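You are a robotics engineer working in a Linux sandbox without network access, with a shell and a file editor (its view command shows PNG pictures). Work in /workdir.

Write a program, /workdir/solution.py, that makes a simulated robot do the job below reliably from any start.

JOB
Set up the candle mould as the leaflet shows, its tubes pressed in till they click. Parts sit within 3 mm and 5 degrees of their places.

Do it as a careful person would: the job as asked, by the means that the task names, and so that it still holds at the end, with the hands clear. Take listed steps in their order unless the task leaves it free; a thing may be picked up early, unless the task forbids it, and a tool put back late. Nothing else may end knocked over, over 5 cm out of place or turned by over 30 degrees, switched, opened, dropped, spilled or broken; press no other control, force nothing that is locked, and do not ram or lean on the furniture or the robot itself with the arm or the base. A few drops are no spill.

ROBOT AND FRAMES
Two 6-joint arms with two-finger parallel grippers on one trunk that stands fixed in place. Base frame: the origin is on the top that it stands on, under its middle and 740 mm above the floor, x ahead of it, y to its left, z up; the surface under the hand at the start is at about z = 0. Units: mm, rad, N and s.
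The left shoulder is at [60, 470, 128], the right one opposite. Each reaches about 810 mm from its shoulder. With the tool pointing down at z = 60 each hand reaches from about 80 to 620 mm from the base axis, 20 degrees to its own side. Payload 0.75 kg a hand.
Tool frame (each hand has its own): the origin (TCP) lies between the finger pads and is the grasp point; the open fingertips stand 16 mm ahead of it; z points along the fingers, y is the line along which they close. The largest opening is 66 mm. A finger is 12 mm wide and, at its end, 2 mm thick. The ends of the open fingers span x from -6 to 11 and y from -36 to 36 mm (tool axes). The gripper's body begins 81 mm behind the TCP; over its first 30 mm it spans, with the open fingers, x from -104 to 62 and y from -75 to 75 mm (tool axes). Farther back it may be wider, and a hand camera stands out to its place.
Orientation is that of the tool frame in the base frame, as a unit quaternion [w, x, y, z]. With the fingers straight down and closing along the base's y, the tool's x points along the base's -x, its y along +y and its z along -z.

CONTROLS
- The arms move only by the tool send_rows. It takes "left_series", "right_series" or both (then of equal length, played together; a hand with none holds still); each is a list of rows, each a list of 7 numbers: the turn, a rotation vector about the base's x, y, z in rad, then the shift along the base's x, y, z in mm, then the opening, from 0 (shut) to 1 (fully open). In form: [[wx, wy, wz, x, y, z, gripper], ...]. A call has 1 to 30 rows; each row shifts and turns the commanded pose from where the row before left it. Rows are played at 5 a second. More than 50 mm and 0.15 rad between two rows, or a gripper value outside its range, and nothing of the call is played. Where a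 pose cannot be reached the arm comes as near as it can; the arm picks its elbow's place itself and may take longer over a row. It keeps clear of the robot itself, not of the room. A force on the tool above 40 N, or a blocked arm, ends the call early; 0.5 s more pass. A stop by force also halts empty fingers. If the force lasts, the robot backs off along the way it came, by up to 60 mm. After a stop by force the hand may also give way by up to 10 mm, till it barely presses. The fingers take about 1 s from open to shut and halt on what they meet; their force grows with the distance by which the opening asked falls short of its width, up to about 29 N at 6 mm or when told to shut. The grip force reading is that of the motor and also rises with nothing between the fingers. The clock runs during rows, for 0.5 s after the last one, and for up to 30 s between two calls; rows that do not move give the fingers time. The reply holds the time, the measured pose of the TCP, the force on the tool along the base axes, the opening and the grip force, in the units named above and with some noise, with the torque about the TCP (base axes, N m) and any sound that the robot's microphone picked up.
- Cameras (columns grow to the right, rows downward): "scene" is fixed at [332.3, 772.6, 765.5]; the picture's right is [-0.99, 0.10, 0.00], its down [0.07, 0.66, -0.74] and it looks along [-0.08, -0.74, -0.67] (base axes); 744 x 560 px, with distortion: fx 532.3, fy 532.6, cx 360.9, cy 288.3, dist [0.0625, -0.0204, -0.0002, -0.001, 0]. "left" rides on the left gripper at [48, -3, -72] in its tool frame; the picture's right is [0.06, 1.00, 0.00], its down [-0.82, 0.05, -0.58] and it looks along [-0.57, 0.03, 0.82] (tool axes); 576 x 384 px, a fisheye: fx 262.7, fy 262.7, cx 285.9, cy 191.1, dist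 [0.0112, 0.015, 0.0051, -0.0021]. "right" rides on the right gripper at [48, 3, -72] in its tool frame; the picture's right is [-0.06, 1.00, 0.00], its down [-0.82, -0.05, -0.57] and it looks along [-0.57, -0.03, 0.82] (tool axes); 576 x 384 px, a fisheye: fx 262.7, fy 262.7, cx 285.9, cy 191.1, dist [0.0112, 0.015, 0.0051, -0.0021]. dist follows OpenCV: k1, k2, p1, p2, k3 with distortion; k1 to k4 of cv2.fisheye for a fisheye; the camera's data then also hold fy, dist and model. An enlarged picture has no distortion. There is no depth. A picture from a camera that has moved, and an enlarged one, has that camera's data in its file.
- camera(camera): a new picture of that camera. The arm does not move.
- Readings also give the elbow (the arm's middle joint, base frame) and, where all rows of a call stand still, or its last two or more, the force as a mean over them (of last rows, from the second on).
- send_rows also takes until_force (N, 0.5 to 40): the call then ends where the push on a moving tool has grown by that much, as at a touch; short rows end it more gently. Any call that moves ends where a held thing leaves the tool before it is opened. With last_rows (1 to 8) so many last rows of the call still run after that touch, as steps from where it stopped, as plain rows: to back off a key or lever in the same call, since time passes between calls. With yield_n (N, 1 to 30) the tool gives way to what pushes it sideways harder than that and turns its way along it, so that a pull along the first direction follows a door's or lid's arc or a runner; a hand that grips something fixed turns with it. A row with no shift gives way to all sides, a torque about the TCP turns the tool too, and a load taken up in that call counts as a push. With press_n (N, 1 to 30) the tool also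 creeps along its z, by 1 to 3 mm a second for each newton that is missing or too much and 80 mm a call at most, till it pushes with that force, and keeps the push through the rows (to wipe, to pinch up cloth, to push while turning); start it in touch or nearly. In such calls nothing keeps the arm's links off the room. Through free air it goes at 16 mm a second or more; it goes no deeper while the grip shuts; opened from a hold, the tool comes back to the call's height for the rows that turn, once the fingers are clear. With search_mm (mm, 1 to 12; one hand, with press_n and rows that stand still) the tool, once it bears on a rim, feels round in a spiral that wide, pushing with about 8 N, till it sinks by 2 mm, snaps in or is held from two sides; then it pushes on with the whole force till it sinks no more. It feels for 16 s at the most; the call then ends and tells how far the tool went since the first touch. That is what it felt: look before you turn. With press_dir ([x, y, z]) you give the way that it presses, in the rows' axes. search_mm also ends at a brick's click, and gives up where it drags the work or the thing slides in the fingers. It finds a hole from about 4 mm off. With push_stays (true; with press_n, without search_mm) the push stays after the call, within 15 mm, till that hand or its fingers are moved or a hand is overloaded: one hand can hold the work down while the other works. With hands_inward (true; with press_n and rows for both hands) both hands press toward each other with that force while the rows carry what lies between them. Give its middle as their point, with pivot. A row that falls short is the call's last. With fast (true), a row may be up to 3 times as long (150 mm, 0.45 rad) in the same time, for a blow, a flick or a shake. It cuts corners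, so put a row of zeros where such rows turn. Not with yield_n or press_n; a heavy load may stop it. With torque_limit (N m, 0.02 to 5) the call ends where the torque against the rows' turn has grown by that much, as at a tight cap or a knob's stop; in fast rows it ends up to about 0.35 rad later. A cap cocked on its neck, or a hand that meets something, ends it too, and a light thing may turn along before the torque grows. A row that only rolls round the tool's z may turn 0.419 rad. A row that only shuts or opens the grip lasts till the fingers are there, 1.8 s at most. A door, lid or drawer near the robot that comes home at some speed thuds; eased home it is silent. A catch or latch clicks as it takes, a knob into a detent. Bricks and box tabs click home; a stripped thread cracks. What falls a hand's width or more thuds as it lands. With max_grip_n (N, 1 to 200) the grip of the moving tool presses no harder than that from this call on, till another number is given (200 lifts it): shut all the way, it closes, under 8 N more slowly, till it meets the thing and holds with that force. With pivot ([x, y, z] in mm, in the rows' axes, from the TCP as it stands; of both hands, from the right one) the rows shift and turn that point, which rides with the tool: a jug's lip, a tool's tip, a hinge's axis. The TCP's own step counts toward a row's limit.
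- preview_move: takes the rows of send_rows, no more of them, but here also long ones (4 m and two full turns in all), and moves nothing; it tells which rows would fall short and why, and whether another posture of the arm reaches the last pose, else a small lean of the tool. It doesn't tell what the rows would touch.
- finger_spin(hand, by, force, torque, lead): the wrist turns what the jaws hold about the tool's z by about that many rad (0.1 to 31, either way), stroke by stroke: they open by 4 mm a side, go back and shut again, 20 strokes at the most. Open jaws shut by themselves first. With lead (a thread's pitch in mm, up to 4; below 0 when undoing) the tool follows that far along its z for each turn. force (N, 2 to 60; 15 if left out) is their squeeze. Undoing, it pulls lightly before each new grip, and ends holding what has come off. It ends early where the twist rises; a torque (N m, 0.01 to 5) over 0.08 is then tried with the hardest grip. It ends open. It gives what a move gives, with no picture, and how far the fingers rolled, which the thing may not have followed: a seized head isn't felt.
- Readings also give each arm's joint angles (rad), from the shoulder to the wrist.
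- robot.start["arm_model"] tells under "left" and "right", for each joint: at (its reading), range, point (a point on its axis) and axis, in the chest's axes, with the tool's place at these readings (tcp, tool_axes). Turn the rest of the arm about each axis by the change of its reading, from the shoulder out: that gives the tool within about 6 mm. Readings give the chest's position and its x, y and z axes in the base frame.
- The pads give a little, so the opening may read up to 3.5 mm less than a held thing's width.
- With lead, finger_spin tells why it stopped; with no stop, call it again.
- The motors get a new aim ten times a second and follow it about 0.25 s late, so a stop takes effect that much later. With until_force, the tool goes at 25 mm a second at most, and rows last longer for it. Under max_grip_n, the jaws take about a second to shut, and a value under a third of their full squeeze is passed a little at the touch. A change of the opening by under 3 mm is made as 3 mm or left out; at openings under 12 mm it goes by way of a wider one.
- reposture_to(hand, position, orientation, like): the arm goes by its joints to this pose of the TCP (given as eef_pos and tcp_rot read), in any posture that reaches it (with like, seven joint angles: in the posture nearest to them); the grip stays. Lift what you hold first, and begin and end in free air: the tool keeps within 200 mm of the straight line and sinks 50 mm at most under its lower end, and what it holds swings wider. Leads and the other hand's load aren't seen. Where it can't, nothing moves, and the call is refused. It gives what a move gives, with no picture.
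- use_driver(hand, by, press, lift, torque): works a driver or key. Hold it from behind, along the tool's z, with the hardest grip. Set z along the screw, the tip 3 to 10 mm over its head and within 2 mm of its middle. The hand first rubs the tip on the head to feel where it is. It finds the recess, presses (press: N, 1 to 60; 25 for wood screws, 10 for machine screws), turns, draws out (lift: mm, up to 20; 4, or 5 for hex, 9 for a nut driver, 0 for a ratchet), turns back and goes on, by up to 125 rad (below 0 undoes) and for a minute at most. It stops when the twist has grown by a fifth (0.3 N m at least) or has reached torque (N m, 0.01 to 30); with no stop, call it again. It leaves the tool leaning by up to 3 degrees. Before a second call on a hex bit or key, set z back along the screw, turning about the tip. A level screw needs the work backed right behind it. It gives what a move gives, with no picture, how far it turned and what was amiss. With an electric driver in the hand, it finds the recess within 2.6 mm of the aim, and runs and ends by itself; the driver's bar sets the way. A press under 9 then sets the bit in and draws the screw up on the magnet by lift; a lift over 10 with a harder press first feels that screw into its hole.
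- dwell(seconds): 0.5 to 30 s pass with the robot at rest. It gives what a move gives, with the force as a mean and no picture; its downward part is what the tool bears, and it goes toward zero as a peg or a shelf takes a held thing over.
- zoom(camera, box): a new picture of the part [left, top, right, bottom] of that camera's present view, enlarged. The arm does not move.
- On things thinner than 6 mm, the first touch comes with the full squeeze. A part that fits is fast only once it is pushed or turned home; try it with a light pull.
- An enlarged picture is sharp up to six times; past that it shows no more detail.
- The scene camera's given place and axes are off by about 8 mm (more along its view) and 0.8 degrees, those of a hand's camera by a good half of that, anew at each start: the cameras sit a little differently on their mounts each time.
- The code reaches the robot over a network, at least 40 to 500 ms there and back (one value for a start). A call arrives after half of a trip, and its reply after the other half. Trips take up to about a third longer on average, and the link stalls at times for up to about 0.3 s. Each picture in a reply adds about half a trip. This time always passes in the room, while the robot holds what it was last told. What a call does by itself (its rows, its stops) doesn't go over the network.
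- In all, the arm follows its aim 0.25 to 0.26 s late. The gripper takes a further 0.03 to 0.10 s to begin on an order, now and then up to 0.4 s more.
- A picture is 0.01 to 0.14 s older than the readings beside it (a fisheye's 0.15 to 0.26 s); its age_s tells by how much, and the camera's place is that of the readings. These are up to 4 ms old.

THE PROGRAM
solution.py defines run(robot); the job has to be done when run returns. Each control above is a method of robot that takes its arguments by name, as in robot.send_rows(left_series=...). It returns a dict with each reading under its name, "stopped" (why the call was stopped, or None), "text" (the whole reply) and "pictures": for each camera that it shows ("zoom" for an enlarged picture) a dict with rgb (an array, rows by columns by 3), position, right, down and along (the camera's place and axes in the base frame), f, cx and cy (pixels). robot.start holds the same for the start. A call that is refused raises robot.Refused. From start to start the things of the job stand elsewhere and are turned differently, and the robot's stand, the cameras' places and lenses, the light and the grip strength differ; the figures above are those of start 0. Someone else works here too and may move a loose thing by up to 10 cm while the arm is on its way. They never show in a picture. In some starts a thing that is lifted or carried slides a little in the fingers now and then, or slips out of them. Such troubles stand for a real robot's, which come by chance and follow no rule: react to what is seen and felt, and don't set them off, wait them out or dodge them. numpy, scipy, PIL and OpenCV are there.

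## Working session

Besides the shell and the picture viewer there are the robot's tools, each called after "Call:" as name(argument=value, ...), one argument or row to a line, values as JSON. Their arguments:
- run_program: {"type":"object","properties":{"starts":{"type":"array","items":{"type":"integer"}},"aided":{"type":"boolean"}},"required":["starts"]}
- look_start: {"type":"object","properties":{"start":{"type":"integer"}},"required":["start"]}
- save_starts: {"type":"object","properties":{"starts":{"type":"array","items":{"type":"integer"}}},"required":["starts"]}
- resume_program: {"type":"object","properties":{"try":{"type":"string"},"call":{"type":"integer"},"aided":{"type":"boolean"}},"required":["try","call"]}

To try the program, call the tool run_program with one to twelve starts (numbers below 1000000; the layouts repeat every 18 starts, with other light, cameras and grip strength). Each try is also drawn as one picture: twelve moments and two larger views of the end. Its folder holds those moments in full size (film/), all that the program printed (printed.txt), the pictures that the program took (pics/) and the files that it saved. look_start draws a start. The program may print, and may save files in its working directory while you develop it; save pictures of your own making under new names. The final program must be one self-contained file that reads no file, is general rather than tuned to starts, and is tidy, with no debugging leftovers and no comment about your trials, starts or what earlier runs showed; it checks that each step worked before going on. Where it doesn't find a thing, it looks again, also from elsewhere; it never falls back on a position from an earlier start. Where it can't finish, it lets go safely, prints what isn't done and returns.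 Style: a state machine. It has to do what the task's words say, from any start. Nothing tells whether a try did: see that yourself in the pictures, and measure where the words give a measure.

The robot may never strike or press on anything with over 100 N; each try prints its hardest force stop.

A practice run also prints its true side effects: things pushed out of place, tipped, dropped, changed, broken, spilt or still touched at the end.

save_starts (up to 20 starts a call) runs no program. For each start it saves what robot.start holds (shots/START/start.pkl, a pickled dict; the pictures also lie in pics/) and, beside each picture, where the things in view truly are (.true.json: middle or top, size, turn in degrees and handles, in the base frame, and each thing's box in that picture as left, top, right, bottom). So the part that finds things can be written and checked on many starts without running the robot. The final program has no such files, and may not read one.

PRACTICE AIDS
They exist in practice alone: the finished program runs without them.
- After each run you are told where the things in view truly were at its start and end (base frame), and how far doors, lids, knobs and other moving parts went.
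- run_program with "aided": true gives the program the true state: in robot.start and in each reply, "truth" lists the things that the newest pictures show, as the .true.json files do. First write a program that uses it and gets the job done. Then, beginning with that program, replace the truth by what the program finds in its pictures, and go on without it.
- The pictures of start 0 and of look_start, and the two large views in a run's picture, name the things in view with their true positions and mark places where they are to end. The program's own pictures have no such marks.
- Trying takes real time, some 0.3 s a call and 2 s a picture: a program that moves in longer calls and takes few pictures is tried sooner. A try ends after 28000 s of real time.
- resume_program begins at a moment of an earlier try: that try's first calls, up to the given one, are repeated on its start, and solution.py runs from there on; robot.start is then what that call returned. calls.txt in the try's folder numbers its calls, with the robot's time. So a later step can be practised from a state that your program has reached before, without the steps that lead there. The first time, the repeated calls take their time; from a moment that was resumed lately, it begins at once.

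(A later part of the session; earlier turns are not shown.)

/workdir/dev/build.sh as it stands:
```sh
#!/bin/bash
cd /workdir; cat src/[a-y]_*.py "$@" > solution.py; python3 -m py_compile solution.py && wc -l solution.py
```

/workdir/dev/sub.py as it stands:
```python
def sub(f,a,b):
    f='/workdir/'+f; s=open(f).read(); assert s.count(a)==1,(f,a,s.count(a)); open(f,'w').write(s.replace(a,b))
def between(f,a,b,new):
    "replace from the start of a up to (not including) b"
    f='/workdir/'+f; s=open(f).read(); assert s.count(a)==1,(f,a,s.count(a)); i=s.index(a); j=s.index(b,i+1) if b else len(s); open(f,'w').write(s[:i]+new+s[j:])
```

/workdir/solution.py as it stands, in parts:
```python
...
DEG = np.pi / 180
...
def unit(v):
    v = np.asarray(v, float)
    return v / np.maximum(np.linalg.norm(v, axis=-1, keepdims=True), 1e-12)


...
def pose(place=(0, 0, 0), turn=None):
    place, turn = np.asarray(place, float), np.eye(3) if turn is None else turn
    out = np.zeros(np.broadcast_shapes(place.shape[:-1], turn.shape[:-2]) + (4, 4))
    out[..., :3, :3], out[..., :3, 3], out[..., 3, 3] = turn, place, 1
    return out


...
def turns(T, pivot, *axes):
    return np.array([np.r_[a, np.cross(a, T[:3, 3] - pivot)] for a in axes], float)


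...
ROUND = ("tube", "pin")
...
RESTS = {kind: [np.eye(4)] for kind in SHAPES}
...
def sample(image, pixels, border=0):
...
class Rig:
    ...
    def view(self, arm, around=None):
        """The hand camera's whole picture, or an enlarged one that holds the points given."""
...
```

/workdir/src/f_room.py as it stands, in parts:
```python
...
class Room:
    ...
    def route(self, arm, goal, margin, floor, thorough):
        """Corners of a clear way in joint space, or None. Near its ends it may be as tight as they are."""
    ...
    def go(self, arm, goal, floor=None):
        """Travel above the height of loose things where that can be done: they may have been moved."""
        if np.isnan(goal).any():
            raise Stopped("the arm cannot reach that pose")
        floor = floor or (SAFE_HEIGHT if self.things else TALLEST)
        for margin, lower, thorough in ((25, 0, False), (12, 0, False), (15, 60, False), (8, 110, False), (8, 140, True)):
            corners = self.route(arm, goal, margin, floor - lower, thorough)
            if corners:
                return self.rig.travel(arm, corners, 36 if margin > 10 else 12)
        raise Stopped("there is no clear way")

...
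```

```bash
cd /workdir && cat src/g_find.py src/h_calib.py
```

```text
# ------------------------------------------------------------------ finding things by their colours

# Logarithms of red / green, blue / green and green, less those of the table: middle and spread.
COLOURS = {"table": ((0, 0, -0.05), (0.045, 0.04, 0.45)),
           "grey": ((0.23, 0, -0.15), (0.075, 0.045, 0.6)),
           "brown": ((0.6, -0.37, -0.5), (0.11, 0.16, 0.3)),
           "pale": ((0.41, -0.28, 0.03), (0.055, 0.06, 0.25)),
           "blue": ((-0.08, 0.22, -0.65), (0.14, 0.08, 0.45)),
           "red": ((1.15, -0.11, -0.92), (0.22, 0.09, 0.4)),
           "black": ((0.2, 0, -1.8), (0.15, 0.1, 0.3))}
TABLE_TOP = np.array([(x, y, 0.0) for x in range(-40, 461, 10) for y in range(-520, 521, 10)])

# Things on the table as patches: colour, weight, height, middle (along, across) and size (along, across).
PATTERNS = {
    "base": (("brown", 1, 18, 0, 0, 204, 80),),
    "tube": (("grey", 1.6, 14, 0, 0, 118, 22), ("grey", -1.2, 14, 0, 0, 146, 50)),
    "pan": (("blue", 1.3, 14, 0, 0, 188, 52),),
    "bar": (("brown", 1.6, 14, 0, 0, 178, 14), ("brown", -1.2, 14, 0, 0, 202, 38)),
    "pin": (("red", 0.8, 7, 65, 0, 14, 11), ("grey", 0.7, 7, -12, 0, 120, 5),
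            ("grey", -0.7, 7, -12, 0, 120, 23)),
    "tube block": (("pale", 1.5, 18, 0, 0, 178, 48), ("pale", -0.8, 18, 0, 0, 210, 80)),
    "pin block": (("pale", 1.5, 48, 0, 0, 168, 48), ("pale", -0.8, 48, 0, 0, 200, 80)),
    "leaflet": (("grey", 0.25, 18, 0, -86, 410, 12), ("grey", 0.25, 100, 0, -39, 410, 12),
                ("grey", 0.25, 230, 0, 36, 410, 12), ("table", 0.25, 0, 0, -115, 420, 20))}
# Points of each thing that show its colour from all sides.
MARKS = {kind: (colour, np.array(list(itertools.product(*axes)), float)) for kind, colour, *axes in (
    ("tube", "grey", [0], [0], range(8, 113, 8)), ("pan", "blue", range(-84, 85, 14), (-21, 21), [6]),
    ("bar", "brown", (-82, -72, -45, -30, -15, 15, 30, 45, 72, 82), [0], [9]), ("pin", "red", [0], [0], (137, 141)),
    ("tube block", "pale", (-82, -30, 30, 82), (-16, 16), [20]), ("pin block", "pale", (-76, -30, 30, 76), (-16, 16), [46]),
    ("leaflet", "grey", range(-200, 201, 40), [-89], [13]))}


def pixel_rays(view):
    """The direction of every other pixel, in the base's axes."""
    v, u = np.mgrid[0:view.rgb.shape[0]:2, 0:view.rgb.shape[1]:2] + 0.5
    return (lens_rays(view.lens, np.c_[u.ravel(), v.ravel()]) @ view.T[:3, :3].T).reshape(u.shape + (3,))


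def hidden_by(shape, T, eye, rays):
    centre, radius = shape.bounds()
    centre = apply(T, centre) - eye
    near = rays @ centre > (np.sqrt(centre @ centre - radius ** 2) if centre @ centre > radius ** 2 else -np.inf)
    near[near] = shape.blocks(apply(inv(T), eye + 2000 * rays[near]), apply(inv(T), eye))
    return near


def free_pixels(view):
    """Every other pixel of a hand camera's view: 1 where the robot is not in the way."""
    if view.free is None:
        rays = pixel_rays(view)
        hidden = hidden_by(*view.fingers, view.eye, rays) | (rays @ view.T[:3, 2] < 0.45)
        for centre, radius in zip(*view.other_arm):
            centre = centre - view.eye
            hidden |= rays @ centre > np.sqrt(max(centre @ centre - radius ** 2, 0))
        view.free = 1 - cv2.dilate(hidden.astype(np.uint8), np.ones((5, 5), np.uint8))
    return view.free


def in_sight(view, points, free=None):
    ahead = (points - view.eye) @ view.T[:3, 2] > 10
    return ahead & (sample(free_pixels(view) if free is None else free, view.project(points) / 2 - 0.25) > 0)


def colour_logs(view):
    logs = np.log(cv2.GaussianBlur(view.rgb.astype(np.float32), (0, 0), 0.8) + 8)
    return logs @ np.array([[1, 0, 0], [-1, -1, 1], [0, 1, 0]], np.float32)


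def colour_share(view, colour, pixels):
    """How likely a colour is at these pixels."""
    if view.colours is None:
        logs = colour_logs(view)
        table = sample(logs, view.project(TABLE_TOP[in_sight(view, TABLE_TOP)]))
        if len(table) > 1500:
            view.arm.table_colour = np.median(table[table[:, 0] <= np.percentile(table[:, 0], 60)], 0)
        logs = logs - view.arm.table_colour
        odds = np.array([np.exp(-0.5 * (((logs - middle) / spread) ** 2).sum(2)) / np.prod(spread) ** 0.5
                         for middle, spread in COLOURS.values()], np.float32)
        view.colours = dict(zip(COLOURS, np.uint8(255 * odds / (odds.sum(0) + 0.02) + 0.5)))
    return sample(view.colours[colour], pixels) / np.float32(255)


class Chart:
    """The colours of some views, laid onto level planes over the table."""
    CELL = 3.5

    def __init__(self, views, middle=(270, 0), reach=630):
        self.views, self.planes = views, {}
        self.free = [free_pixels(view).copy() for view in views]
        self.rays = [pixel_rays(view) for view in views]
        steps = np.arange(-reach, reach + 1, self.CELL)
        self.cells = np.array(middle[:2]) + np.stack(np.meshgrid(steps, steps), -1)
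        self.allowed = np.ones(self.cells.shape[:2], bool)

    def leave_out(self, scenery):
        """Don't count the pixels that show these things."""
        for view, free, rays in zip(self.views, self.free, self.rays):
            for shape, T in scenery:
                free[cv2.dilate(np.uint8(hidden_by(shape, T, view.eye, rays)), None) > 0] = 0
        if scenery:
            self.planes = {}

    def plane(self, colour, z):
        if (colour, z) not in self.planes:
            points, total, weights = np.insert(self.cells, 2, z, 2), 0, 1e-4
            for view, free in zip(self.views, self.free):
                pixels = view.project(points)
                weight = np.float32(np.maximum(unit(view.eye - points)[..., 2], 0) ** 4) * sample(free, pixels / 2 - 0.25)
                total, weights = total + weight * colour_share(view, colour, pixels), weights + weight
            self.planes[colour, z] = total / weights
        return self.planes[colour, z]

    def votes(self, colour, points):
        """For rows of points: in how many of the views each has a colour."""
        total = 0
        for view, free in zip(self.views, self.free):
            pixels = view.project(points)
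            total = total + sample(free, pixels / 2 - 0.25) * colour_share(view, colour, pixels)
        return total

    def table_outline(self):
        table = cv2.erode((self.plane("table", 0) > 0.6).astype(np.uint8), np.ones((7, 7), np.uint8))
        _, labels, stats, _ = cv2.connectedComponentsWithStats(table)
        points = self.cells[(stats[labels, cv2.CC_STAT_AREA] > 1500) & (table > 0)]
        return ConvexHull(points).equations

    def peaks(self, score, count, least, apart):
        """The best cells of a score, as (score, row, column)."""
        score, found = np.float32(score * self.allowed), []
        while len(found) < count and score.max() > least:
            i, j = np.unravel_index(score.argmax(), score.shape)
            found.append((score[i, j], i, j))
            cv2.circle(score, (int(j), int(i)), int(apart / self.CELL), 0, -1)
        return found

    def matches(self, kind, count, least=0.45):
        """The likeliest places of a pattern, as (score, pose on the table)."""
        size = len(self.cells)
        side = int(1.42 * size) | 1
        best, yaws = np.zeros((size, size), np.float32), np.zeros((size, size))
        lopsided = any(patch[3] or patch[4] for patch in PATTERNS[kind])
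        for degrees in range(0, 360 if lopsided else 180, 3 if kind in ("pin", "tube") else 6):
            level = cv2.getRotationMatrix2D(((size - 1) / 2, (size - 1) / 2), degrees, 1)
            level[:, 2] += (side - size) / 2
            score = 0
            for colour, weight, z, along, across, *patch in PATTERNS[kind]:
                offset = np.array([[0, 0, along], [0, 0, across]]) / self.CELL
                turned = cv2.warpAffine(self.plane(colour, z), level - offset, (side, side))
                score = score + weight * cv2.blur(turned, tuple(int(p / self.CELL) | 1 for p in patch))
            score = cv2.warpAffine(score, level, (size, size), flags=cv2.INTER_LINEAR | cv2.WARP_INVERSE_MAP)
            best, yaws = np.maximum(best, score), np.where(score > best, degrees * DEG, yaws)
        return [(s, flat_pose(*self.cells[i, j], yaws[i, j])) for s, i, j in self.peaks(best, count, least, 24)]

    def ring(self, colour, z, inner, outer):
        """The share of a colour in a ring around each cell."""
        radii = np.hypot(*np.mgrid[-6:7, -6:7]) * self.CELL
        mask = np.float32((radii >= inner) & (radii < outer))
        return cv2.filter2D(self.plane(colour, z), -1, mask / mask.sum())

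    def standing(self, kind, count):
        """The likeliest places of an upright pin, by its head, or tube, by its bore and flange."""
        if kind == "pin":
            heads = [1.2 * self.ring("red", z, 0, 5.5) - 0.8 * self.ring("red", z, 0, 17.6) for z in (141, 148)]
            found = self.peaks(np.min(heads, 0), count, 0.35, 30)
        else:
            mouths = self.ring("black", TUBE_LENGTH, 0, 5.5) * self.ring("grey", FLANGE_TOP + 2, 10.5, 16)
            found = self.peaks(np.sqrt(np.abs(mouths)), count, 0.55, 30)
        return [(score, flat_pose(*self.cells[i, j], 0)) for score, i, j in found]


def agreement(views, thing, scenery=(), colour=None):
    """How much of the thing has its own colour, or another, in the views that show its place."""
    colour, points, shares = colour or MARKS[thing.kind][0], apply(thing.T, MARKS[thing.kind][1]), []
    for view in views:
        seen = in_sight(view, points) & (unit(view.eye - points)[:, 2] > 0.5)
        for shape, T in scenery:
            seen[seen] = ~shape.blocks(apply(inv(T), points[seen]), apply(inv(T), view.eye))
        if seen.mean() > 0.5:
            shares.append(colour_share(view, colour, view.project(points[seen])).mean())
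    return np.mean(shares) if shares else 0.0


def table_ways(T, middle, shift, turn, height=1.0):
    return np.vstack([slides(X * shift, Y * shift, Z * height), turns(T, middle, Z * turn * DEG)])


def guesses(chart, room, kind, count):
    """Poses that a thing of this kind may have, the likeliest first."""
    for block in room.all("pin block") if kind == "pin" else ():
        yield from (shifted(T, Z * PIN_IN_BLOCK) for _, T in chart.standing(kind, count + 3)
                    if block.shape.distance(apply(inv(block.T), T[:3, 3])) < 3)
    found = [(score, T @ RESTS[kind][0]) for score, T in chart.matches(kind, 3 * count + 1)]
    if kind == "tube":
        found += chart.standing(kind, count + 2)
    yield from (T for _, T in sorted(found, key=lambda guess: -guess[0]))


def sharpened(views, thing, scenery):
    """The thing's pose by its edges in the view that shows it best."""
    points = apply(thing.T, thing.shape.points[::4])
    view = max(views, key=lambda v: in_sight(v, points).mean() ** 2 * unit(v.eye - thing.middle)[2]
               / np.linalg.norm(v.eye - thing.middle))
    ways = table_ways(thing.T, thing.middle, *((20, 3, 2) if thing.kind == "leaflet" else (3.5, 3, 1)))
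    fit = fit_shape([(view, [view.fingers, *scenery])], thing.shape, thing.T, ways, 3)
    view.lighten()
    return fit.T if fit.good(0.65, 25) else thing.T


def find_things(chart, room, wanted):
    """Add to the room what the chart shows of the things wanted (kind: how many)."""
    chart.allowed = room.over_table(chart.cells)
    chart.leave_out(room.fixed + room.scenery())
    for kind, count in wanted.items():
        found = []
        for T in guesses(chart, room, kind, count) if count > 0 else ():
            thing = Thing(kind, T)
            if not room.over_table(thing.middle) or room.overlaps(thing) or room.is_mirage(thing):
                continue
            if agreement(chart.views, thing, room.scenery()) > 0.5:
                if kind != "tube":
                    thing.T = sharpened(chart.views, thing, room.scenery())
                found.append(thing)
                room.things.append(thing)
            if len(found) == count:
                break
        chart.leave_out([(thing.shape, thing.T) for thing in found])


def slanted_guesses(chart, room, kind, avoid=(), count=1000):
    """Poses at all slants in which two or more views agree on a part's colour, the likeliest first."""
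    (colour, marks), random = MARKS[kind], room.random
    chart.leave_out(room.fixed + [(thing.shape, thing.T) for thing in room.things
                                  if thing.kind == "leaflet" or PATTERNS[thing.kind][0][0] == colour])
    for view, free, rays in zip(chart.views, chart.free, chart.rays):
        free *= room.over_table(view.eye - rays * view.eye[2] / np.minimum(rays[..., 2:], -1e-3))
    layers = (np.insert(chart.cells, 2, z, 2) for z in range(5, 190, 5))
    spots = np.vstack([layer[chart.votes(colour, layer) > 1.3] for layer in layers])
    for point in avoid:
        spots = spots[np.linalg.norm(spots - point, axis=1) > 60]
    if not len(spots):
        return []

    def merit(T):
        lowest = apply(T, PART_BALLS[kind][:, :3])[..., 2].min(1)
        return chart.votes(colour, apply(T, marks)).mean(1) + np.minimum(lowest, 0)

    many = 30 * count
    slants = spin(2, random.uniform(0, 2 * np.pi, many)) @ spin(1, random.normal(0, 0.45, many))
    T = pose(turn=slants @ spin(0, random.normal(0, 0.4, many))) @ random.choice(RESTS[kind], many)
    T = shifted(T, random.choice(spots, many) - apply(T, random.choice(marks, many)[:, None])[:, 0])
    T, centre = T[np.argsort(-merit(T))[:count]], pose(marks.mean(0))
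    for size in np.geomspace(1, 0.15, 25):
        turn = Rotation.from_rotvec(random.normal(0, 0.1 * size, (count, 3))).as_matrix()
        other = T @ centre @ pose(random.normal(0, 6 * size, (count, 3)), turn) @ inv(centre)
        T = np.where((merit(other) > merit(T))[:, None, None], other, T)
    merits = merit(T)
    return [T[k] for k in np.argsort(-merits) if merits[k] > max(0.7 * merits.max(), 1.1)]


def best_slant(views, room, kind, guesses):
    """The fit of the guess that best matches the edges in all the views."""
    shape, sights = SHAPES[kind], [(view, [view.fingers, *room.scenery()]) for view in views]
    guesses = [T for T in guesses if not room.overlaps(Thing(kind, T))]
    guesses.sort(key=lambda T: -sum(rough_match(view, shape, T, others, 8) for view, others in sights))
    fits = []
    while guesses and len(fits) < 16:
        T = guesses[0]
        ways = np.vstack([slides(*3 * np.eye(3)), turns(T, Thing(kind, T).middle, *3 * DEG * np.eye(3))])
        fits.append(fit_shape(sights, shape, T, ways, 3))
        guesses = [other for other in guesses if strays(kind, T, other) > 8]
    return max(fits, key=lambda fit: fit.evidence, default=Fit(None))


# ------------------------------------------------------------------ calibration

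def camera_ways(view, T, angle, shift):
    """The ways in which a thing seems off because the camera's pose is."""
    return np.vstack([turns(T, view.eye, *np.eye(3) * angle * DEG), slides(*np.eye(3) * shift)])


class Calibration:
    """The joints' offsets, the cameras' mounts and the things' places that best explain what was seen."""
    OFFSETS = np.array([1.0, 0.6, 1.0, 2.5, 2.5, 2.5]) * DEG
    TIP = pose((0, 0, 10))

    def __init__(self, arms):
        self.arms, self.base, self.sightings, self.bearings = arms, None, [], []
        self.mounts = {arm: (arm.given_mount, np.r_[np.full(3, 0.45 * DEG), 5, 5, 5]) for arm in arms}

    def count(self, arm):
        return sum(view.arm is arm for view, *_ in self.sightings)

    def knows_mount(self, arm):
        return self.mounts[arm][0] is not arm.given_mount

    def see_fingers(self, view):
        """Learn where the camera sits from the fingers in its picture."""
        view.T = view.tool @ view.arm.given_mount
        fit = fit_shape([(view, ())], view.fingers[0], view.tool, camera_ways(view, view.tool, 0.5, 5))
        if fit.good(0.85):
            view.arm.mount = inv(fit.T) @ view.T
            self.mounts[view.arm] = view.arm.mount, np.r_[np.full(3, 0.45 * DEG), 0.4, 0.4, 0.7]
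        return fit.good(0.85)

    def see_base(self, view, scenery=()):
        """The base is large and rigid enough to tell the camera's whole pose."""
        doubt = ((2.8, 10), (1.8, 7), (1.3, 5), (1.0, 4))[min(self.count(view.arm), 3)]
        fit = Fit(self.base.T)
        for _ in range(3):
            fit = max(fit, fit_shape([(view, [view.fingers, *scenery])], self.base.shape, fit.T,
                                     camera_ways(view, fit.T, *doubt), 6), key=lambda f: f.merit)
            if fit.good(0.87):
                break
        if fit.good(0.75, 200):
            slack = np.vstack([turns(fit.T, view.eye, *np.eye(3) * 0.08 * DEG),
                               turns(fit.T, fit.T[:3, 3], X * 0.5 * DEG, Y * 0.5 * DEG, Z * 0.15 * DEG),
                               slides(*0.3 * np.eye(3), 0.007 * (fit.T[:3, 3] - view.eye))])
            whiten = np.linalg.inv(np.linalg.cholesky(2 * fit.cov + slack.T @ slack))
            self.sightings.append((view, view.T, fit.T, whiten))
            view.lighten()
            self.solve()
        return fit

    def see_landmark(self, view, thing, scenery):
        ways = np.vstack([turns(thing.T, view.eye, *view.T[:3, :2].T * 0.6 * DEG), turns(thing.T, thing.middle, Z * DEG)])
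        fit = fit_shape([(view, [view.fingers, *scenery])], thing.shape, thing.T, ways, 2)
        if fit.good(0.7):
            self.bearings.append((view, thing, unit(apply(inv(view.T), Thing(thing.kind, fit.T).middle))))

    def see_landmarks(self, views, room):
        """Other things tell the directions in which the cameras saw them."""
        for view in views:
            for thing in room.things:
                if thing.kind in ("tube", "leaflet") or unit(view.eye - thing.middle)[2] < 0.5:
                    continue
                if in_sight(view, apply(thing.T, thing.shape.points[::4])).mean() > 0.8:
                    self.see_landmark(view, thing, room.scenery(thing))
            view.lighten()
        self.solve()

    def unpack(self, x):
        found = {}
        for arm, own in zip(self.arms, x[:24].reshape(2, 12)):
            mount, play = self.mounts[arm]
            found[arm] = own[:6] * self.OFFSETS, twisted(self.TIP, own[6:] * play) @ inv(self.TIP) @ mount
        return found

    def solve(self):
        things = list(dict.fromkeys([self.base] + [thing for _, thing, _ in self.bearings]))
        views = list(dict.fromkeys(seen[0] for seen in self.sightings + self.bearings))
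        middles = {thing: thing.middle for thing in things}

        def moves(x):
            return dict(zip(things, np.c_[x[25:].reshape(-1, 2), np.zeros(len(things))]))

        def misses(x):
            found, shifts = self.unpack(x), moves(x)
            back = {v: inv(v.arm.chain(v.motors + found[v.arm][0])[0] @ found[v.arm][1]) for v in views}
            base = twisted(self.base.T, np.r_[Z * x[24], shifts[self.base]])
            errors = [whiten @ twist_between(seen, camera @ back[view] @ base)
                      for view, camera, seen, whiten in self.sightings]
            errors += [(unit(apply(back[view], middles[thing] + shifts[thing])) - seen) / (0.12 * DEG)
                       for view, thing, seen in self.bearings]
            return np.concatenate([x[:24], x[24:] / 1e3] + [e / (1 + e @ e / 10) ** 0.3 for e in errors])

        x = least_squares(misses, np.zeros(25 + 2 * len(things)), method="lm", xtol=1e-4, ftol=1e-4).x
        for arm, (offset, mount) in self.unpack(x).items():
            arm.offset, arm.mount = offset, mount
        for thing, shift in moves(x).items():
            thing.T = twisted(thing.T, np.r_[Z * x[24] * (thing is self.base), shift])
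```

```bash
cd /workdir && cat src/j_scout.py
```

```text
# ------------------------------------------------------------------ looking

WANTED = {"leaflet": 1, "pin block": 1, "pin": 3, "tube block": 1, "pan": 1, "bar": 1, "tube": 3}
# For the left hand, mirrored for the right: the camera's place, its target (None: the base) and
# the bearing of its picture's top. The varied postures are what tells the joints' offsets apart.
SURVEY = (((270, 110, 400), None, -75), ((210, 300, 420), None, -60), ((130, 260, 400), (80, 220, 0), -140),
          ((150, 250, 390), None, 120), ((330, 450, 400), (320, 440, 0), 50),
          ((440, 240, 400), (470, 200, 0), 15), ((400, 170, 400), None, 0))


def ways_to_lie(thing):
    """The poses that look alike from afar: turned over, or slid along its length."""
    if thing.kind in ROUND and abs(thing.T[2, 2]) > 0.9:
        up = flat_pose(*thing.middle[:2], 0)
        return [thing.T] if thing.kind == "pin" else [up, up @ pose(Z * TUBE_LENGTH, spin(0, np.pi))]
    centre = apply(thing.T, thing.shape.bounds()[0])
    frame = flat_pose(*centre[:2], yaw_of(thing.T[:3, 2 if thing.kind in ROUND else 0]))
    farthest = 30 if thing.kind in ROUND else 60
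    return [frame @ pose(X * slide) @ rest for slide in range(-farthest, farthest + 1, 15) for rest in RESTS[thing.kind]]


def surround(shape, T, margin):
    points = apply(T, shape.points[::3])
    return np.vstack([points + margin * way for way in (X, -X, Y, -Y)])


class Scout:
    """Finds the things and measures their poses with the hands' cameras."""

    def __init__(self, rig, room):
        self.rig, self.room, self.calibration = rig, room, Calibration(rig.arms)

    def park(self, arm):
        home = arm.solve(pose((330, arm.side * 450, 330), spin(1, np.pi - 0.5)))
        if np.abs(arm.q - home).max() > 0.15:
            self.room.go(arm, home)

    def take_turn(self, arm):
        self.park(self.rig.other(arm))

    def tour(self, arm):
        """Pictures of this arm's side of the table, taken from above everything."""
        self.take_turn(arm)
        self.rig.set_gap(arm, FULL_GAP)
        mirror, calibration = np.array([1, arm.side, 1]), self.calibration
        for eye, target, bearing in SURVEY:
            centre = calibration.base.T[:3, 3] if calibration.base else (230, 0, 0)
            q = self.room.viewpoints(arm, eye * mirror, centre if target is None else target * mirror, TALLEST)
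            if len(q):
                tops = -(arm.chain(q)[0] @ arm.mount)[:, :3, 1]
                self.room.go(arm, q[np.argmax(tops @ (rot(Z * bearing * DEG) @ X * mirror))], TALLEST)
                yield self.rig.view(arm)

    def calibrate(self, view):
        arm, calibration = view.arm, self.calibration
        if not calibration.knows_mount(arm):
            tips = np.array(list(itertools.product(both(18), both(48), (16, -22))))
            calibration.see_fingers(self.rig.view(arm, apply(arm.tool, tips)))
        if not calibration.sightings:
            found = Chart([place_view(view)], reach=400).matches("base", 1, 0.6)
            calibration.base = Thing("base", found[0][1]) if found else None
        base = calibration.base
        if base and len(Outline(place_view(view), base.shape, base.T, [view.fingers]).points) > 350:
            calibration.see_base(self.rig.view(arm, surround(base.shape, base.T, 40)))

    def first_survey(self):
        views = []
        for arm in self.rig.arms:
            for view in self.tour(arm):
                views.append(view)
                self.calibrate(view)
        if min(map(self.calibration.count, self.rig.arms)) < 2:
            return False
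        self.room.things = [self.calibration.base]
        chart = Chart([place_view(view) for view in views])
        self.room.table = chart.table_outline()
        find_things(chart, self.room, {**WANTED, "tube": 0})
        del chart
        self.calibration.see_landmarks(views, self.room)
        self.find([place_view(view) for view in views])
        return True

    def missing(self):
        return {kind: count - len(self.room.all(kind)) for kind, count in WANTED.items()}

    def find(self, views, middle=(270, 0), reach=630):
        if max(self.missing().values()) > 0:
            find_things(Chart(views, middle, reach), self.room, self.missing())

    def refresh(self, view):
        """Forget the loose things that are not where they were, and find them anew in the view."""
        for thing in list(self.room.things):
            if thing.slot is None and thing.kind in MARKS and thing is not view.arm.holding:
                if agreement([view], thing, self.room.fixed + self.room.scenery(thing), "table") > 0.6:
                    self.room.things.remove(thing)
        self.find([view], view.eye, 420)

    def face(self, point, distance=250.0, slant=0.0, without=(), times=3):
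        """Bring a camera to look down at a point, from a new place each time; gives its arm."""
        options = []
        for arm in self.rig.arms:
            inward = unit((arm.shoulder - point) * (1, 1, 0))
            for far, back, aside in itertools.product((1, 1.3), (0, 0.3, 0.6), (0, -0.4, 0.4)):
                eye = point + far * distance * unit(Z + back * inward + aside * np.cross(Z, inward))
                hidden = any(shape.blocks(apply(inv(T), [point]), apply(inv(T), eye))[0]
                             for shape, T in self.room.fixed + self.room.scenery(*without))
                cost = 5 * (far + abs(np.hypot(back, aside) - slant)) + 20 * hidden
                cost += np.linalg.norm(point - arm.shoulder) / 60
                options += [(cost + ease(q), arm, q, eye)
                            for q in self.room.viewpoints(arm, eye, point, SAFE_HEIGHT)[::2]]
        for _ in range(times):
            if options:
                _, arm, q, eye = min(options, key=lambda o: o[0] + np.abs(o[2] - o[1].q).sum())
                self.take_turn(arm)
                self.rig.set_gap(arm, FULL_GAP)
                self.room.go(arm, q)
                yield arm
                options = [option for option in options if np.linalg.norm(option[3] - eye) > 100]

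    def search_views(self, near):
        """Pictures of the place where something was lost, then of its surroundings, then of the whole table."""
        for way in (0 * X, X, Y, -X, -Y) if near is not None else ():
            for arm in self.face(near + 150 * way, distance=320, times=1):
                yield self.rig.view(arm)
        for arm in self.rig.arms:
            yield from self.tour(arm)

    def hunt(self, kind, views, tried):
        """Find a fallen part that doesn't lie flat: by its colour in these views, then by its edges in closer ones."""
        guesses = slanted_guesses(Chart(views, views[-1].eye, 350), self.room, kind, tried)
        if guesses:
            point = Thing(kind, guesses[0]).middle
            tried.append(point)
            views = [self.rig.view(arm, point + 140 * np.array([X, Y, -X, -Y])) for arm in self.face(point, slant=0.6)]
            fit = best_slant(views, self.room, kind, slanted_guesses(Chart(views, point, 100), self.room, kind))
            if fit.good(0.55, 150):
                self.room.things.append(Thing(kind, fit.T, sure=True))

    def fit(self, view, thing, T, ways, tries=4):
        parts = self.room.all("tube") + self.room.all("base") if thing.kind == "stand" else [thing]
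        others = [view.fingers, *self.room.scenery(*parts, view.arm.holding)]
        other = self.rig.other(view.arm)
        if other.holding:
            others.append((finger_shape(other.gap), other.tool))
        if view.arm.holding not in (None, thing):
            others.append((view.arm.holding.shape, view.tool @ view.arm.in_hand))
        return fit_shape([(view, others)], thing.shape, T, ways, tries)

    def examine(self, thing):
        """Look closely at a loose thing to learn which way round it lies."""
        for arm in self.face(thing.middle, without=[thing], times=2):
            view = self.rig.view(arm, surround(thing.shape, thing.T, 24))
            best = max((self.fit(view, thing, T, table_ways(T, Thing(thing.kind, T).middle, 3.5, 4, 2))
                        for T in ways_to_lie(thing)), key=lambda fit: fit.evidence)
            if best.good(0.6):
                thing.T, thing.sure = best.T, True
                break
        return thing.sure

    def fit_near(self, view, thing, T, shift, turn, height, lean):
        middle = Thing(thing.kind, T).middle
        ways = [table_ways(T, middle, shift, turn, height), turns(T, middle, X * lean * DEG, Y * lean * DEG)]
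        return self.fit(view, thing, T, np.vstack(ways), 7)

    def measure(self, view, thing, T, tilt=0.4):
        """The pose near T of a thing close to the hand, as that hand's camera sees it, or None."""
        for doubt in ((2.5, 1.5, 2.5, tilt), (6, 5, 4, 3 * tilt)):
            fit = self.fit_near(view, thing, T, *doubt)
            if fit.good(0.6):
                return fit.T
        return None

    def fit_held(self, arm, view, in_hand, play):
        T, (x, y, z) = view.tool @ in_hand, view.tool[:3, :3].T
        ways = np.vstack([slides(x * 2.5 * play, z * 2 * play, y * 0.5),
                          turns(T, apply(view.tool, PADS), y * 2.5 * play * DEG, z * 1.5 * DEG, x * DEG)])
        return fit_shape([(view, [view.fingers])], arm.holding.shape, T, ways)

    def measure_held(self, arm, view):
        """Update the pose of the held part in the hand, if it is near the one expected."""
        fit = self.fit_held(arm, view, arm.in_hand, 1)
        if not fit.good(0.8):
            fit = max(fit, self.fit_held(arm, view, arm.in_hand, 2.5), key=lambda f: f.merit)
        if fit.good(0.68):
            arm.in_hand = inv(view.tool) @ fit.T
        return fit.good(0.68)

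    def find_held(self, arm):
        """Look for the held part in all the ways that it may have swung and slid between the fingers."""
        shape = arm.holding.shape
        view = self.rig.view(arm, surround(shape, arm.carried, 12))
        if arm.holding.kind not in ROUND:   # its holes make it look much the same when it is off by one of them
            merits = {slot: self.fit_held(arm, view, arm.in_hand @ pose(X * slot), 1).merit for slot in SLOTS}
            if max(merits.values()) > max(merits[0] + 0.02, 0.55):
                arm.in_hand = arm.in_hand @ pose(X * max(merits, key=merits.get))
        if self.measure_held(arm, view):
            return True
        swings = pose(PADS, spin(1, np.arange(-180, 180, 10) * DEG)) @ pose(-PADS) @ arm.in_hand
        slid = {"tube": (0, -18, 25, 50), "pin": (0,)}.get(arm.holding.kind, (-25, 0, 25))
        along = Z if arm.holding.kind in ROUND else X
        guesses = [swing @ pose(along * slide) for swing in swings for slide in slid]
        view = self.rig.view(arm, np.vstack([apply(arm.tool @ T, shape.points[::9]) for T in guesses]))
        guesses.sort(key=lambda T: -rough_match(view, shape, view.tool @ T, [view.fingers]))
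        best = max((self.fit_held(arm, view, T, 2.5) for T in guesses[:24]), key=lambda fit: fit.evidence)
        if best.good(0.6):
            arm.in_hand = inv(view.tool) @ best.T
        return self.measure_held(arm, self.rig.view(arm, surround(shape, arm.carried, 12)))
```

```bash
cd /workdir && cat src/i_plan.py
```

```text
# ------------------------------------------------------------------ choosing grasps

SEATS = {"tube": SOCKET_FLOOR, "pan": SOCKET_FLOOR + FLANGE_TOP, "bar": SOCKET_FLOOR + FLANGE_TOP + SADDLE_FLOOR}
SEATS["pin"] = SEATS["bar"] + BAR_HEIGHT - PIN_SHAFT
ENTRIES = {"tube": SOCKET_RIM - SOCKET_FLOOR, "pan": TUBE_LENGTH - FLANGE_TOP,     # how deep each goes in
           "bar": SADDLE_TOP - SADDLE_FLOOR, "pin": PIN_SHAFT}
WIDTHS = {"tube": 25.9, "pan": 52.9, "bar": 16.1, "pin": 15.6}
LIFTS = {"tube": 40, "pan": 40, "bar": 40, "pin": PIN_BLOCK_TOP + 10}
HOVER = 45.0
DETOUR = 200.0      # the cost of having to lay a part down and take it anew
PADS, TIPS = np.array([3, 0, 5.5]), np.array([3.4, 0, 15.5])    # in the tool's axes


@dataclass
class Grasp:
    tool: np.ndarray    # the tool's pose in the part's axes
    cost: float


def side_grasp(height, dip, depth, cost):
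    """Across a round part; with the part upright, the tool dips below level and has its camera on top."""
    turn = spin(1, (90 + dip) * DEG) @ spin(2, np.pi)
    return Grasp(pose(Z * height, turn) @ pose(Z * depth - TIPS), cost)


def top_grasp(along, height, lean, cost):
    """Across a long part from above; leaning raises the camera."""
    tip = (along, 0, height + 5 * abs(np.sin(lean * DEG)))
    return Grasp(pose(tip, spin(1, (180 + lean) * DEG)) @ pose(-TIPS), cost)


AWKWARD = 12.0      # the cost of a grasp that is used only where no better one has room
GRASPS = {
    "tube": [side_grasp(height, dip, 10, abs(height - 84) / 12 + abs(dip - 27) / 7)
             for height in (60, 72, 84, 93) for dip in (5, 13, 20, 27, 35, 43)]
    + [side_grasp(height, dip, 10, AWKWARD + abs(height - 60) / 20)
       for height in (20, 45, 90) for dip in (-30, -12, 10, 35, 55)],
    "pin": [side_grasp(PIN_LENGTH - 9, dip, depth, cost + 6.5 - depth) for depth in (6.5, 4)
            for dip, cost in ((-40, AWKWARD), (-15, AWKWARD), (0, 6), (10, 3), (20, 1), (30, 0), (40, 1.5), (50, 10))],
    "pan": [top_grasp(along, 3.5, lean, abs(along) / 12 + abs(lean - 10) / 10 + AWKWARD * (abs(along) > 50))
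            for along in (-65, -40, -20, 0, 20, 40, 65) for lean in (-25, -10, 0, 10, 20, 30)],
    "bar": [top_grasp(along, 4.0, lean, abs(along) / 12 + abs(lean - 10) / 10 + AWKWARD * (abs(along) > 50))
            for along in (-72, -50, -25, 0, 25, 50, 72) for lean in (-25, -10, 0, 10, 20, 30)]}
for long_part in ("pan", "bar"):     # one that has tumbled is taken off its middle, which is left to the other hand
    GRASPS[long_part] += [Grasp(inv(rest) @ top_grasp(along, 4.0, lean, 0).tool, AWKWARD + abs(abs(along) - 42) / 5)
                          for rest in RESTS[long_part][1:] for along in (-70, -42, -15, 15, 42, 70)
                          for lean in (-20, 0, 20)]
SHAFT_WIDTH = 3.8   # a fallen pin whose head is hemmed in is taken by its shaft
SHAFT_GRASPS = [side_grasp(height, dip, 3, AWKWARD + abs(height - 85) / 12 + abs(dip) / 15)
                for height in (20, 42, 65, 85, 105, 120) for dip in (-45, -25, 0, 25, 45)]
RIM_GAP = 20.5      # fingers that are open this wide straddle the bar and bear on a tube's rim


def alike(kind):
    """The turns that leave a part looking the same."""
    return pose(turn=spin(2, np.arange(0, 360, 15 if kind in ROUND else 180) * DEG))


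def release_gap(kind):
    return min(WIDTHS[kind] + 14, FULL_GAP)


def backed(tool, distance):
    return tool @ pose(-Z * distance)


def ease(q):
    """Grows as a posture nears the ends of the joints' ranges."""
    spare = np.minimum(q - JOINT_LOW, JOINT_HIGH - q)
    return (np.maximum(1 - spare / np.array([0.3, 0.2, 0.35, 0.2, 0.2, 0.2]), 0) ** 2).sum(-1) * 5


def crowding(room):
    """Grows as the room around the hand shrinks."""
    return np.where(room > 1.5, 40 / (np.clip(room, 1.5, 30) + 1), np.inf)


@dataclass
class Plan:
    cost: float
    arm: Arm
    thing: Thing
    grasp: np.ndarray       # the tool's pose in the thing's axes as it lies
    gap: float              # the opening with which the fingers come
    width: float            # of what they close on
    goal: np.ndarray = None  # the pose that the thing is to get
    slot: float = None


class Planner:
    def __init__(self, room):
        self.room = room

    def seat(self, kind, slot):
        return self.room.one("base").T @ pose((slot, 0, SEATS[kind]))

    def track_costs(self, arm, tracks, gap, slack=0.0, **things):
        """For runs of tool poses (..., step, 4, 4): how good each is; infinite if the arm can't follow it."""
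        q = arm.solve(tracks)
        smooth = np.abs(np.diff(q, axis=-2)).max((-1, -2)) < 0.9
        q[~smooth] = np.nan
        room = self.room.clearance(arm, q, gap, other_arm=False, **things).min(-1)
        return np.where(smooth, crowding(room + slack) + ease(np.nan_to_num(q)).max(-1), np.inf)

    def taking(self, arm, thing, grasps, width, floor=0.0, slack=0.0):
        """For each grasp that has room, the best plan to take the thing with it."""
        tools = np.array([alike(thing.kind) @ grasp.tool for grasp in grasps])
        at = thing.T @ tools
        lift = LIFTS[thing.kind]
        tracks = np.stack([backed(at, HOVER), backed(at, HOVER / 2), at, shifted(at, Z * lift / 2),
                           shifted(at, Z * lift)], -3)
        gaps = np.unique(np.minimum(width + np.array([7, 12, 20]), FULL_GAP))
        costs = np.array([self.track_costs(arm, tracks, gap, slack, handled=thing, floor=floor) + 40 / (gap - width)
                          for gap in gaps])
        costs += 12 * np.abs(at[..., 2, 1])
        best = [np.unravel_index(costs[:, g].argmin(), costs[:, g].shape) for g in range(len(grasps))]
        return [Plan(costs[k, g, turn] + grasps[g].cost, arm, thing, tools[g, turn], gaps[k], width)
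                for g, (k, turn) in enumerate(best) if np.isfinite(costs[k, g, turn])]

    def setting(self, arm, thing, grasps, goals, depth):
        """For each tool pose on a part: the least cost of setting it down at a goal, and the pose for that."""
        goals = (np.reshape(goals, (-1, 1, 4, 4)) @ alike(thing.kind)).reshape(-1, 4, 4)
        at = goals @ np.array(grasps)[:, None]
        tracks = np.stack([shifted(at, Z * (depth + 20)), shifted(at, Z * depth / 2), at,
                           backed(at, HOVER / 2), backed(at, HOVER)], -3)
        costs = self.track_costs(arm, tracks, release_gap(thing.kind), gone=thing)
        return costs.min(1), goals[costs.argmin(1)]

    def finished(self, plans, slots):
        """These ways to hold one part in one hand, each with every slot that it can be set into."""
        found = []
        for slot in slots if plans else ():
            arm, thing = plans[0].arm, plans[0].thing
            seat = self.seat(thing.kind, slot)
            if self.room.is_free(thing, seat):
                costs, goals = self.setting(arm, thing, [p.grasp for p in plans], seat, ENTRIES[thing.kind])
                found += [replace(plan, cost=plan.cost + cost, goal=goal, slot=slot)
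                          for plan, cost, goal in zip(plans, costs, goals) if np.isfinite(cost)]
        return found

    def plans(self, thing, slots):
        """Ways to take the thing and set it into one of the slots; at a high cost, to take it only."""
        found = []
        for arm in self.room.rig.arms:
            takes = self.taking(arm, thing, GRASPS[thing.kind], WIDTHS[thing.kind])
            found += self.finished(takes, slots)
            if thing.kind == "pin" and not thing.upright:
                takes += self.taking(arm, thing, SHAFT_GRASPS, SHAFT_WIDTH, floor=-2.5)
            found += [replace(plan, cost=plan.cost + DETOUR) for plan in takes]
        return found

    def last_resorts(self, thing):
        """Ways to take a hemmed-in thing: at finer angles, less deeply and, if need be, brushing its neighbours."""
        turns = pose(turn=spin(2, np.array([-5, 0, 5] if thing.kind in ROUND else [0]) * DEG))
        variants = [[Grasp(backed(turn @ grasp.tool, back), grasp.cost + back) for grasp in GRASPS[thing.kind]]
                    for turn in turns for back in ((0,) if thing.kind == "pin" else (0, 4))]
        for slack in (0, 2, 4):
            plans = [plan for arm in self.room.rig.arms for grasps in variants
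                     for plan in self.taking(arm, thing, grasps, WIDTHS[thing.kind], slack=slack)]
            if plans:
                break
        return plans

    def hindrance(self, tube, slots):
        """The least cost of taking a loose tube when others have been set into these slots."""
        standing = [Thing("tube", self.seat("tube", slot), slot) for slot in slots]
        self.room.things += standing
        handy = [grasp for grasp in GRASPS["tube"] if grasp.cost < AWKWARD]
        costs = [plan.cost for arm in self.room.rig.arms for plan in self.taking(arm, tube, handy, WIDTHS["tube"])]
        del self.room.things[-len(standing):]
        return min([DETOUR, *costs])

    def look_ahead(self, plans, things, slots):
        """Add to each plan how much it gets in the way of taking the other tubes."""
        for tube in things if len(slots) > 1 and things[0].kind == "tube" else ():
            if np.linalg.norm(tube.middle - self.room.one("base").middle) < 240:
                at_worst = self.hindrance(tube, slots)
                next_up = {slot: self.hindrance(tube, [slot]) for slot in slots}
                for plan in plans:
                    plan.cost += (plan.thing is not tube) * (at_worst + next_up.get(plan.slot, 0)) / 2

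    def pressing(self, tube):
        """The best way to bring the fingertips onto a tube's rim, going by the pan if that is on."""
        guide = next((pan for pan in self.room.all("pan") if pan.slot is not None), tube)
        along, _, height = apply(inv(guide.T) @ tube.T, Z * TUBE_LENGTH)
        rim = pose((min(SLOTS, key=lambda slot: abs(slot - along)), 0, height))
        plans = []
        for arm, lean in itertools.product(self.room.rig.arms, (0, -8, 8, -15, 15)):
            tools = rim @ alike(guide.kind) @ top_grasp(0, 0, lean, 0).tool
            tracks = np.stack([backed(guide.T @ tools, far) for far in (2 * HOVER, HOVER, 8)], -3)
            costs = self.track_costs(arm, tracks, RIM_GAP + 9, handled=guide) + abs(lean)
            costs += np.abs(np.nan_to_num(arm.solve(tracks[:, -1])) - arm.q).sum(1)
            plans.append(Plan(costs.min(), arm, guide, tools[costs.argmin()], RIM_GAP + 9, RIM_GAP))
        return min(plans, key=lambda plan: plan.cost)

    def handing_over(self, giver, slots):
        """A posture in which to hold the part out, and the other hand's plan for it; None if there is none."""
        thing, taker = giver.holding, self.room.rig.other(giver)
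        gap = release_gap(thing.kind)
        plans = [Plan(grasp.cost, taker, thing, grasp.tool, gap, WIDTHS[thing.kind]) for grasp in GRASPS[thing.kind]]
        plans = [replace(plan, grasp=turn @ plan.grasp)
                 for plan in self.finished(plans, slots[:1]) for turn in alike(thing.kind)[::1 + (thing.kind in ROUND)]]
        own, other = hand_balls(gap), hand_balls(gap + 10)
        for plan in plans:
            tools = giver.in_hand @ np.array([plan.grasp, backed(plan.grasp, HOVER)])
            between = ball_gaps(apply(tools, own[:, :3]), own[:, 3], other[:, :3], other[:, 3]).min()
            plan.cost += 3 * crowding(between - 6)
        plans = sorted((plan for plan in plans if np.isfinite(plan.cost)), key=lambda plan: plan.cost)
        places = self.room.random.uniform((220, -160, 240), (420, 160, 380), (4000, 3))
        poses = pose(places, Rotation.random(len(places), random_state=self.room.random).as_matrix())
        poses = poses[self.room.clearance(giver, giver.solve(poses @ inv(giver.in_hand)), load=giver.load,
                                          floor=SAFE_HEIGHT, other_arm=False) > 20]
        held_out, options = giver.solve(poses @ inv(giver.in_hand)), []
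        for plan in plans[:16]:
            tracks = np.stack([backed(poses @ plan.grasp, far) for far in (2 * HOVER, HOVER, 0)], -3)
            costs = self.track_costs(taker, tracks, gap, gone=thing, floor=SAFE_HEIGHT) + ease(held_out)
            costs += plan.cost + 6 * tracks[:, 0, 2, 2] + 6 * np.abs(poses[:, 2, 0])
            for k in np.argsort(costs)[:8]:
                (centres, radii), theirs = giver.balls(held_out[k]), taker.balls(taker.solve(tracks[k]), gap)
                if np.isfinite(costs[k]) and ball_gaps(centres[-14:], radii[-14:], *theirs).min() > 30:
                    options.append((costs[k], held_out[k], plan))
        return min(options, key=lambda option: option[0])[1:] if options else None

    def resting_place(self, arm, slots):
        """A free place on the table for the held part, if possible one from which it can be set in."""
        thing = arm.holding
        spots = np.array([(x, arm.side * y, 10) for x in range(150, 460, 30) for y in range(-90, 460, 30)], float)
        free = np.min([shape.distance(apply(inv(T), spots)) for shape, T in
                       self.room.fixed + self.room.scenery(thing)], 0)
        merit = np.minimum(free, 150) - 0.15 * np.linalg.norm(spots - (320, arm.side * 200, 10), axis=1)
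        options = []
        for spot, rest in itertools.product(spots[np.argsort(-merit)[:12:3]], RESTS[thing.kind]):
            goals = [flat_pose(*spot[:2], yaw) @ rest for yaw in np.arange(0, 360, 30) * DEG]
            for goal in [goal for goal in goals if self.room.is_free(thing, goal, 12)]:
                (cost,), (goal,) = self.setting(arm, thing, [inv(arm.in_hand)], goal, 20)
                options.append((cost, goal))
        options = sorted((option for option in options if np.isfinite(option[0])), key=lambda option: option[0])
        for _, goal in options[:16:2]:
            thing.T = goal
            if any(plan.slot is not None for plan in self.plans(thing, slots)):
                return goal
        return options[0][1] if options else None

    def place_below(self, arm):
        """The held part's pose when it has been lowered as far as there is room."""
        drops = np.outer(np.arange(0, 600, 3), -Z)
        room = self.room.clearance(arm, arm.solve(shifted(arm.tool, drops), False), load=arm.load)
        return shifted(arm.carried, drops[np.argmax(room < min(room[0], 0) - 2)])
```

```bash
cd /workdir && python3 - <<'E'
import sys; sys.path.insert(0,'dev')
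from sub import sub
sub('src/f_room.py','''        for margin, lower, thorough in ((25, 0, False), (12, 0, False), (15, 60, False), (8, 110, False), (8, 140, True)):
            corners = self.route(arm, goal, margin, floor - lower, thorough)
''','''        for margin, lower in ((25, 0), (12, 0), (15, 60), (8, 110), (8, 140)):
            corners = self.route(arm, goal, margin, floor - lower, thorough=lower > 110)
''')
sub('src/g_find.py','''    ("tube block", "pale", (-82, -30, 30, 82), (-16, 16), [20]), ("pin block", "pale", (-76, -30, 30, 76), (-16, 16), [46]),
''','''    ("tube block", "pale", (-82, -30, 30, 82), (-16, 16), [20]),
    ("pin block", "pale", (-76, -30, 30, 76), (-16, 16), [46]),
''')
sub('src/g_find.py','''                weight = np.float32(np.maximum(unit(view.eye - points)[..., 2], 0) ** 4) * sample(free, pixels / 2 - 0.25)
''','''                steepness = np.maximum(unit(view.eye - points)[..., 2], 0)
                weight = np.float32(steepness ** 4) * sample(free, pixels / 2 - 0.25)
''')
sub('src/h_calib.py','''        ways = np.vstack([turns(thing.T, view.eye, *view.T[:3, :2].T * 0.6 * DEG), turns(thing.T, thing.middle, Z * DEG)])
''','''        ways = np.vstack([turns(thing.T, view.eye, *view.T[:3, :2].T * 0.6 * DEG),
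                          turns(thing.T, thing.middle, Z * DEG)])
''')
sub('src/j_scout.py','''    farthest = 30 if thing.kind in ROUND else 60
    return [frame @ pose(X * slide) @ rest for slide in range(-farthest, farthest + 1, 15) for rest in RESTS[thing.kind]]
''','''    offsets = range(-30, 31, 15) if thing.kind in ROUND else range(-60, 61, 15)
    return [frame @ pose(X * offset) @ rest for offset in offsets for rest in RESTS[thing.kind]]
''')
E
awk 'length>120{print FILENAME":"FNR": "length}' src/*.py; dev/build.sh; python3 -m pyflakes solution.py 2>&1 | head; head -20 solution.py; grep -n "import\|open(" solution.py
```

```text
2417 solution.py
python3.13: No module named pyflakes
import itertools
from contextlib import suppress
from dataclasses import dataclass, replace

import cv2
import numpy as np
from scipy.optimize import least_squares
from scipy.spatial import ConvexHull
from scipy.spatial.transform import Rotation

X, Y, Z = np.eye(3)
DEG = np.pi / 180


# ------------------------------------------------------------------ poses (4 x 4 matrices, mm)

def unit(v):
    v = np.asarray(v, float)
    return v / np.maximum(np.linalg.norm(v, axis=-1, keepdims=True), 1e-12)

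1:import itertools
2:from contextlib import suppress
3:from dataclasses import dataclass, replace
5:import cv2
6:import numpy as np
7:from scipy.optimize import least_squares
8:from scipy.spatial import ConvexHull
9:from scipy.spatial.transform import Rotation
```

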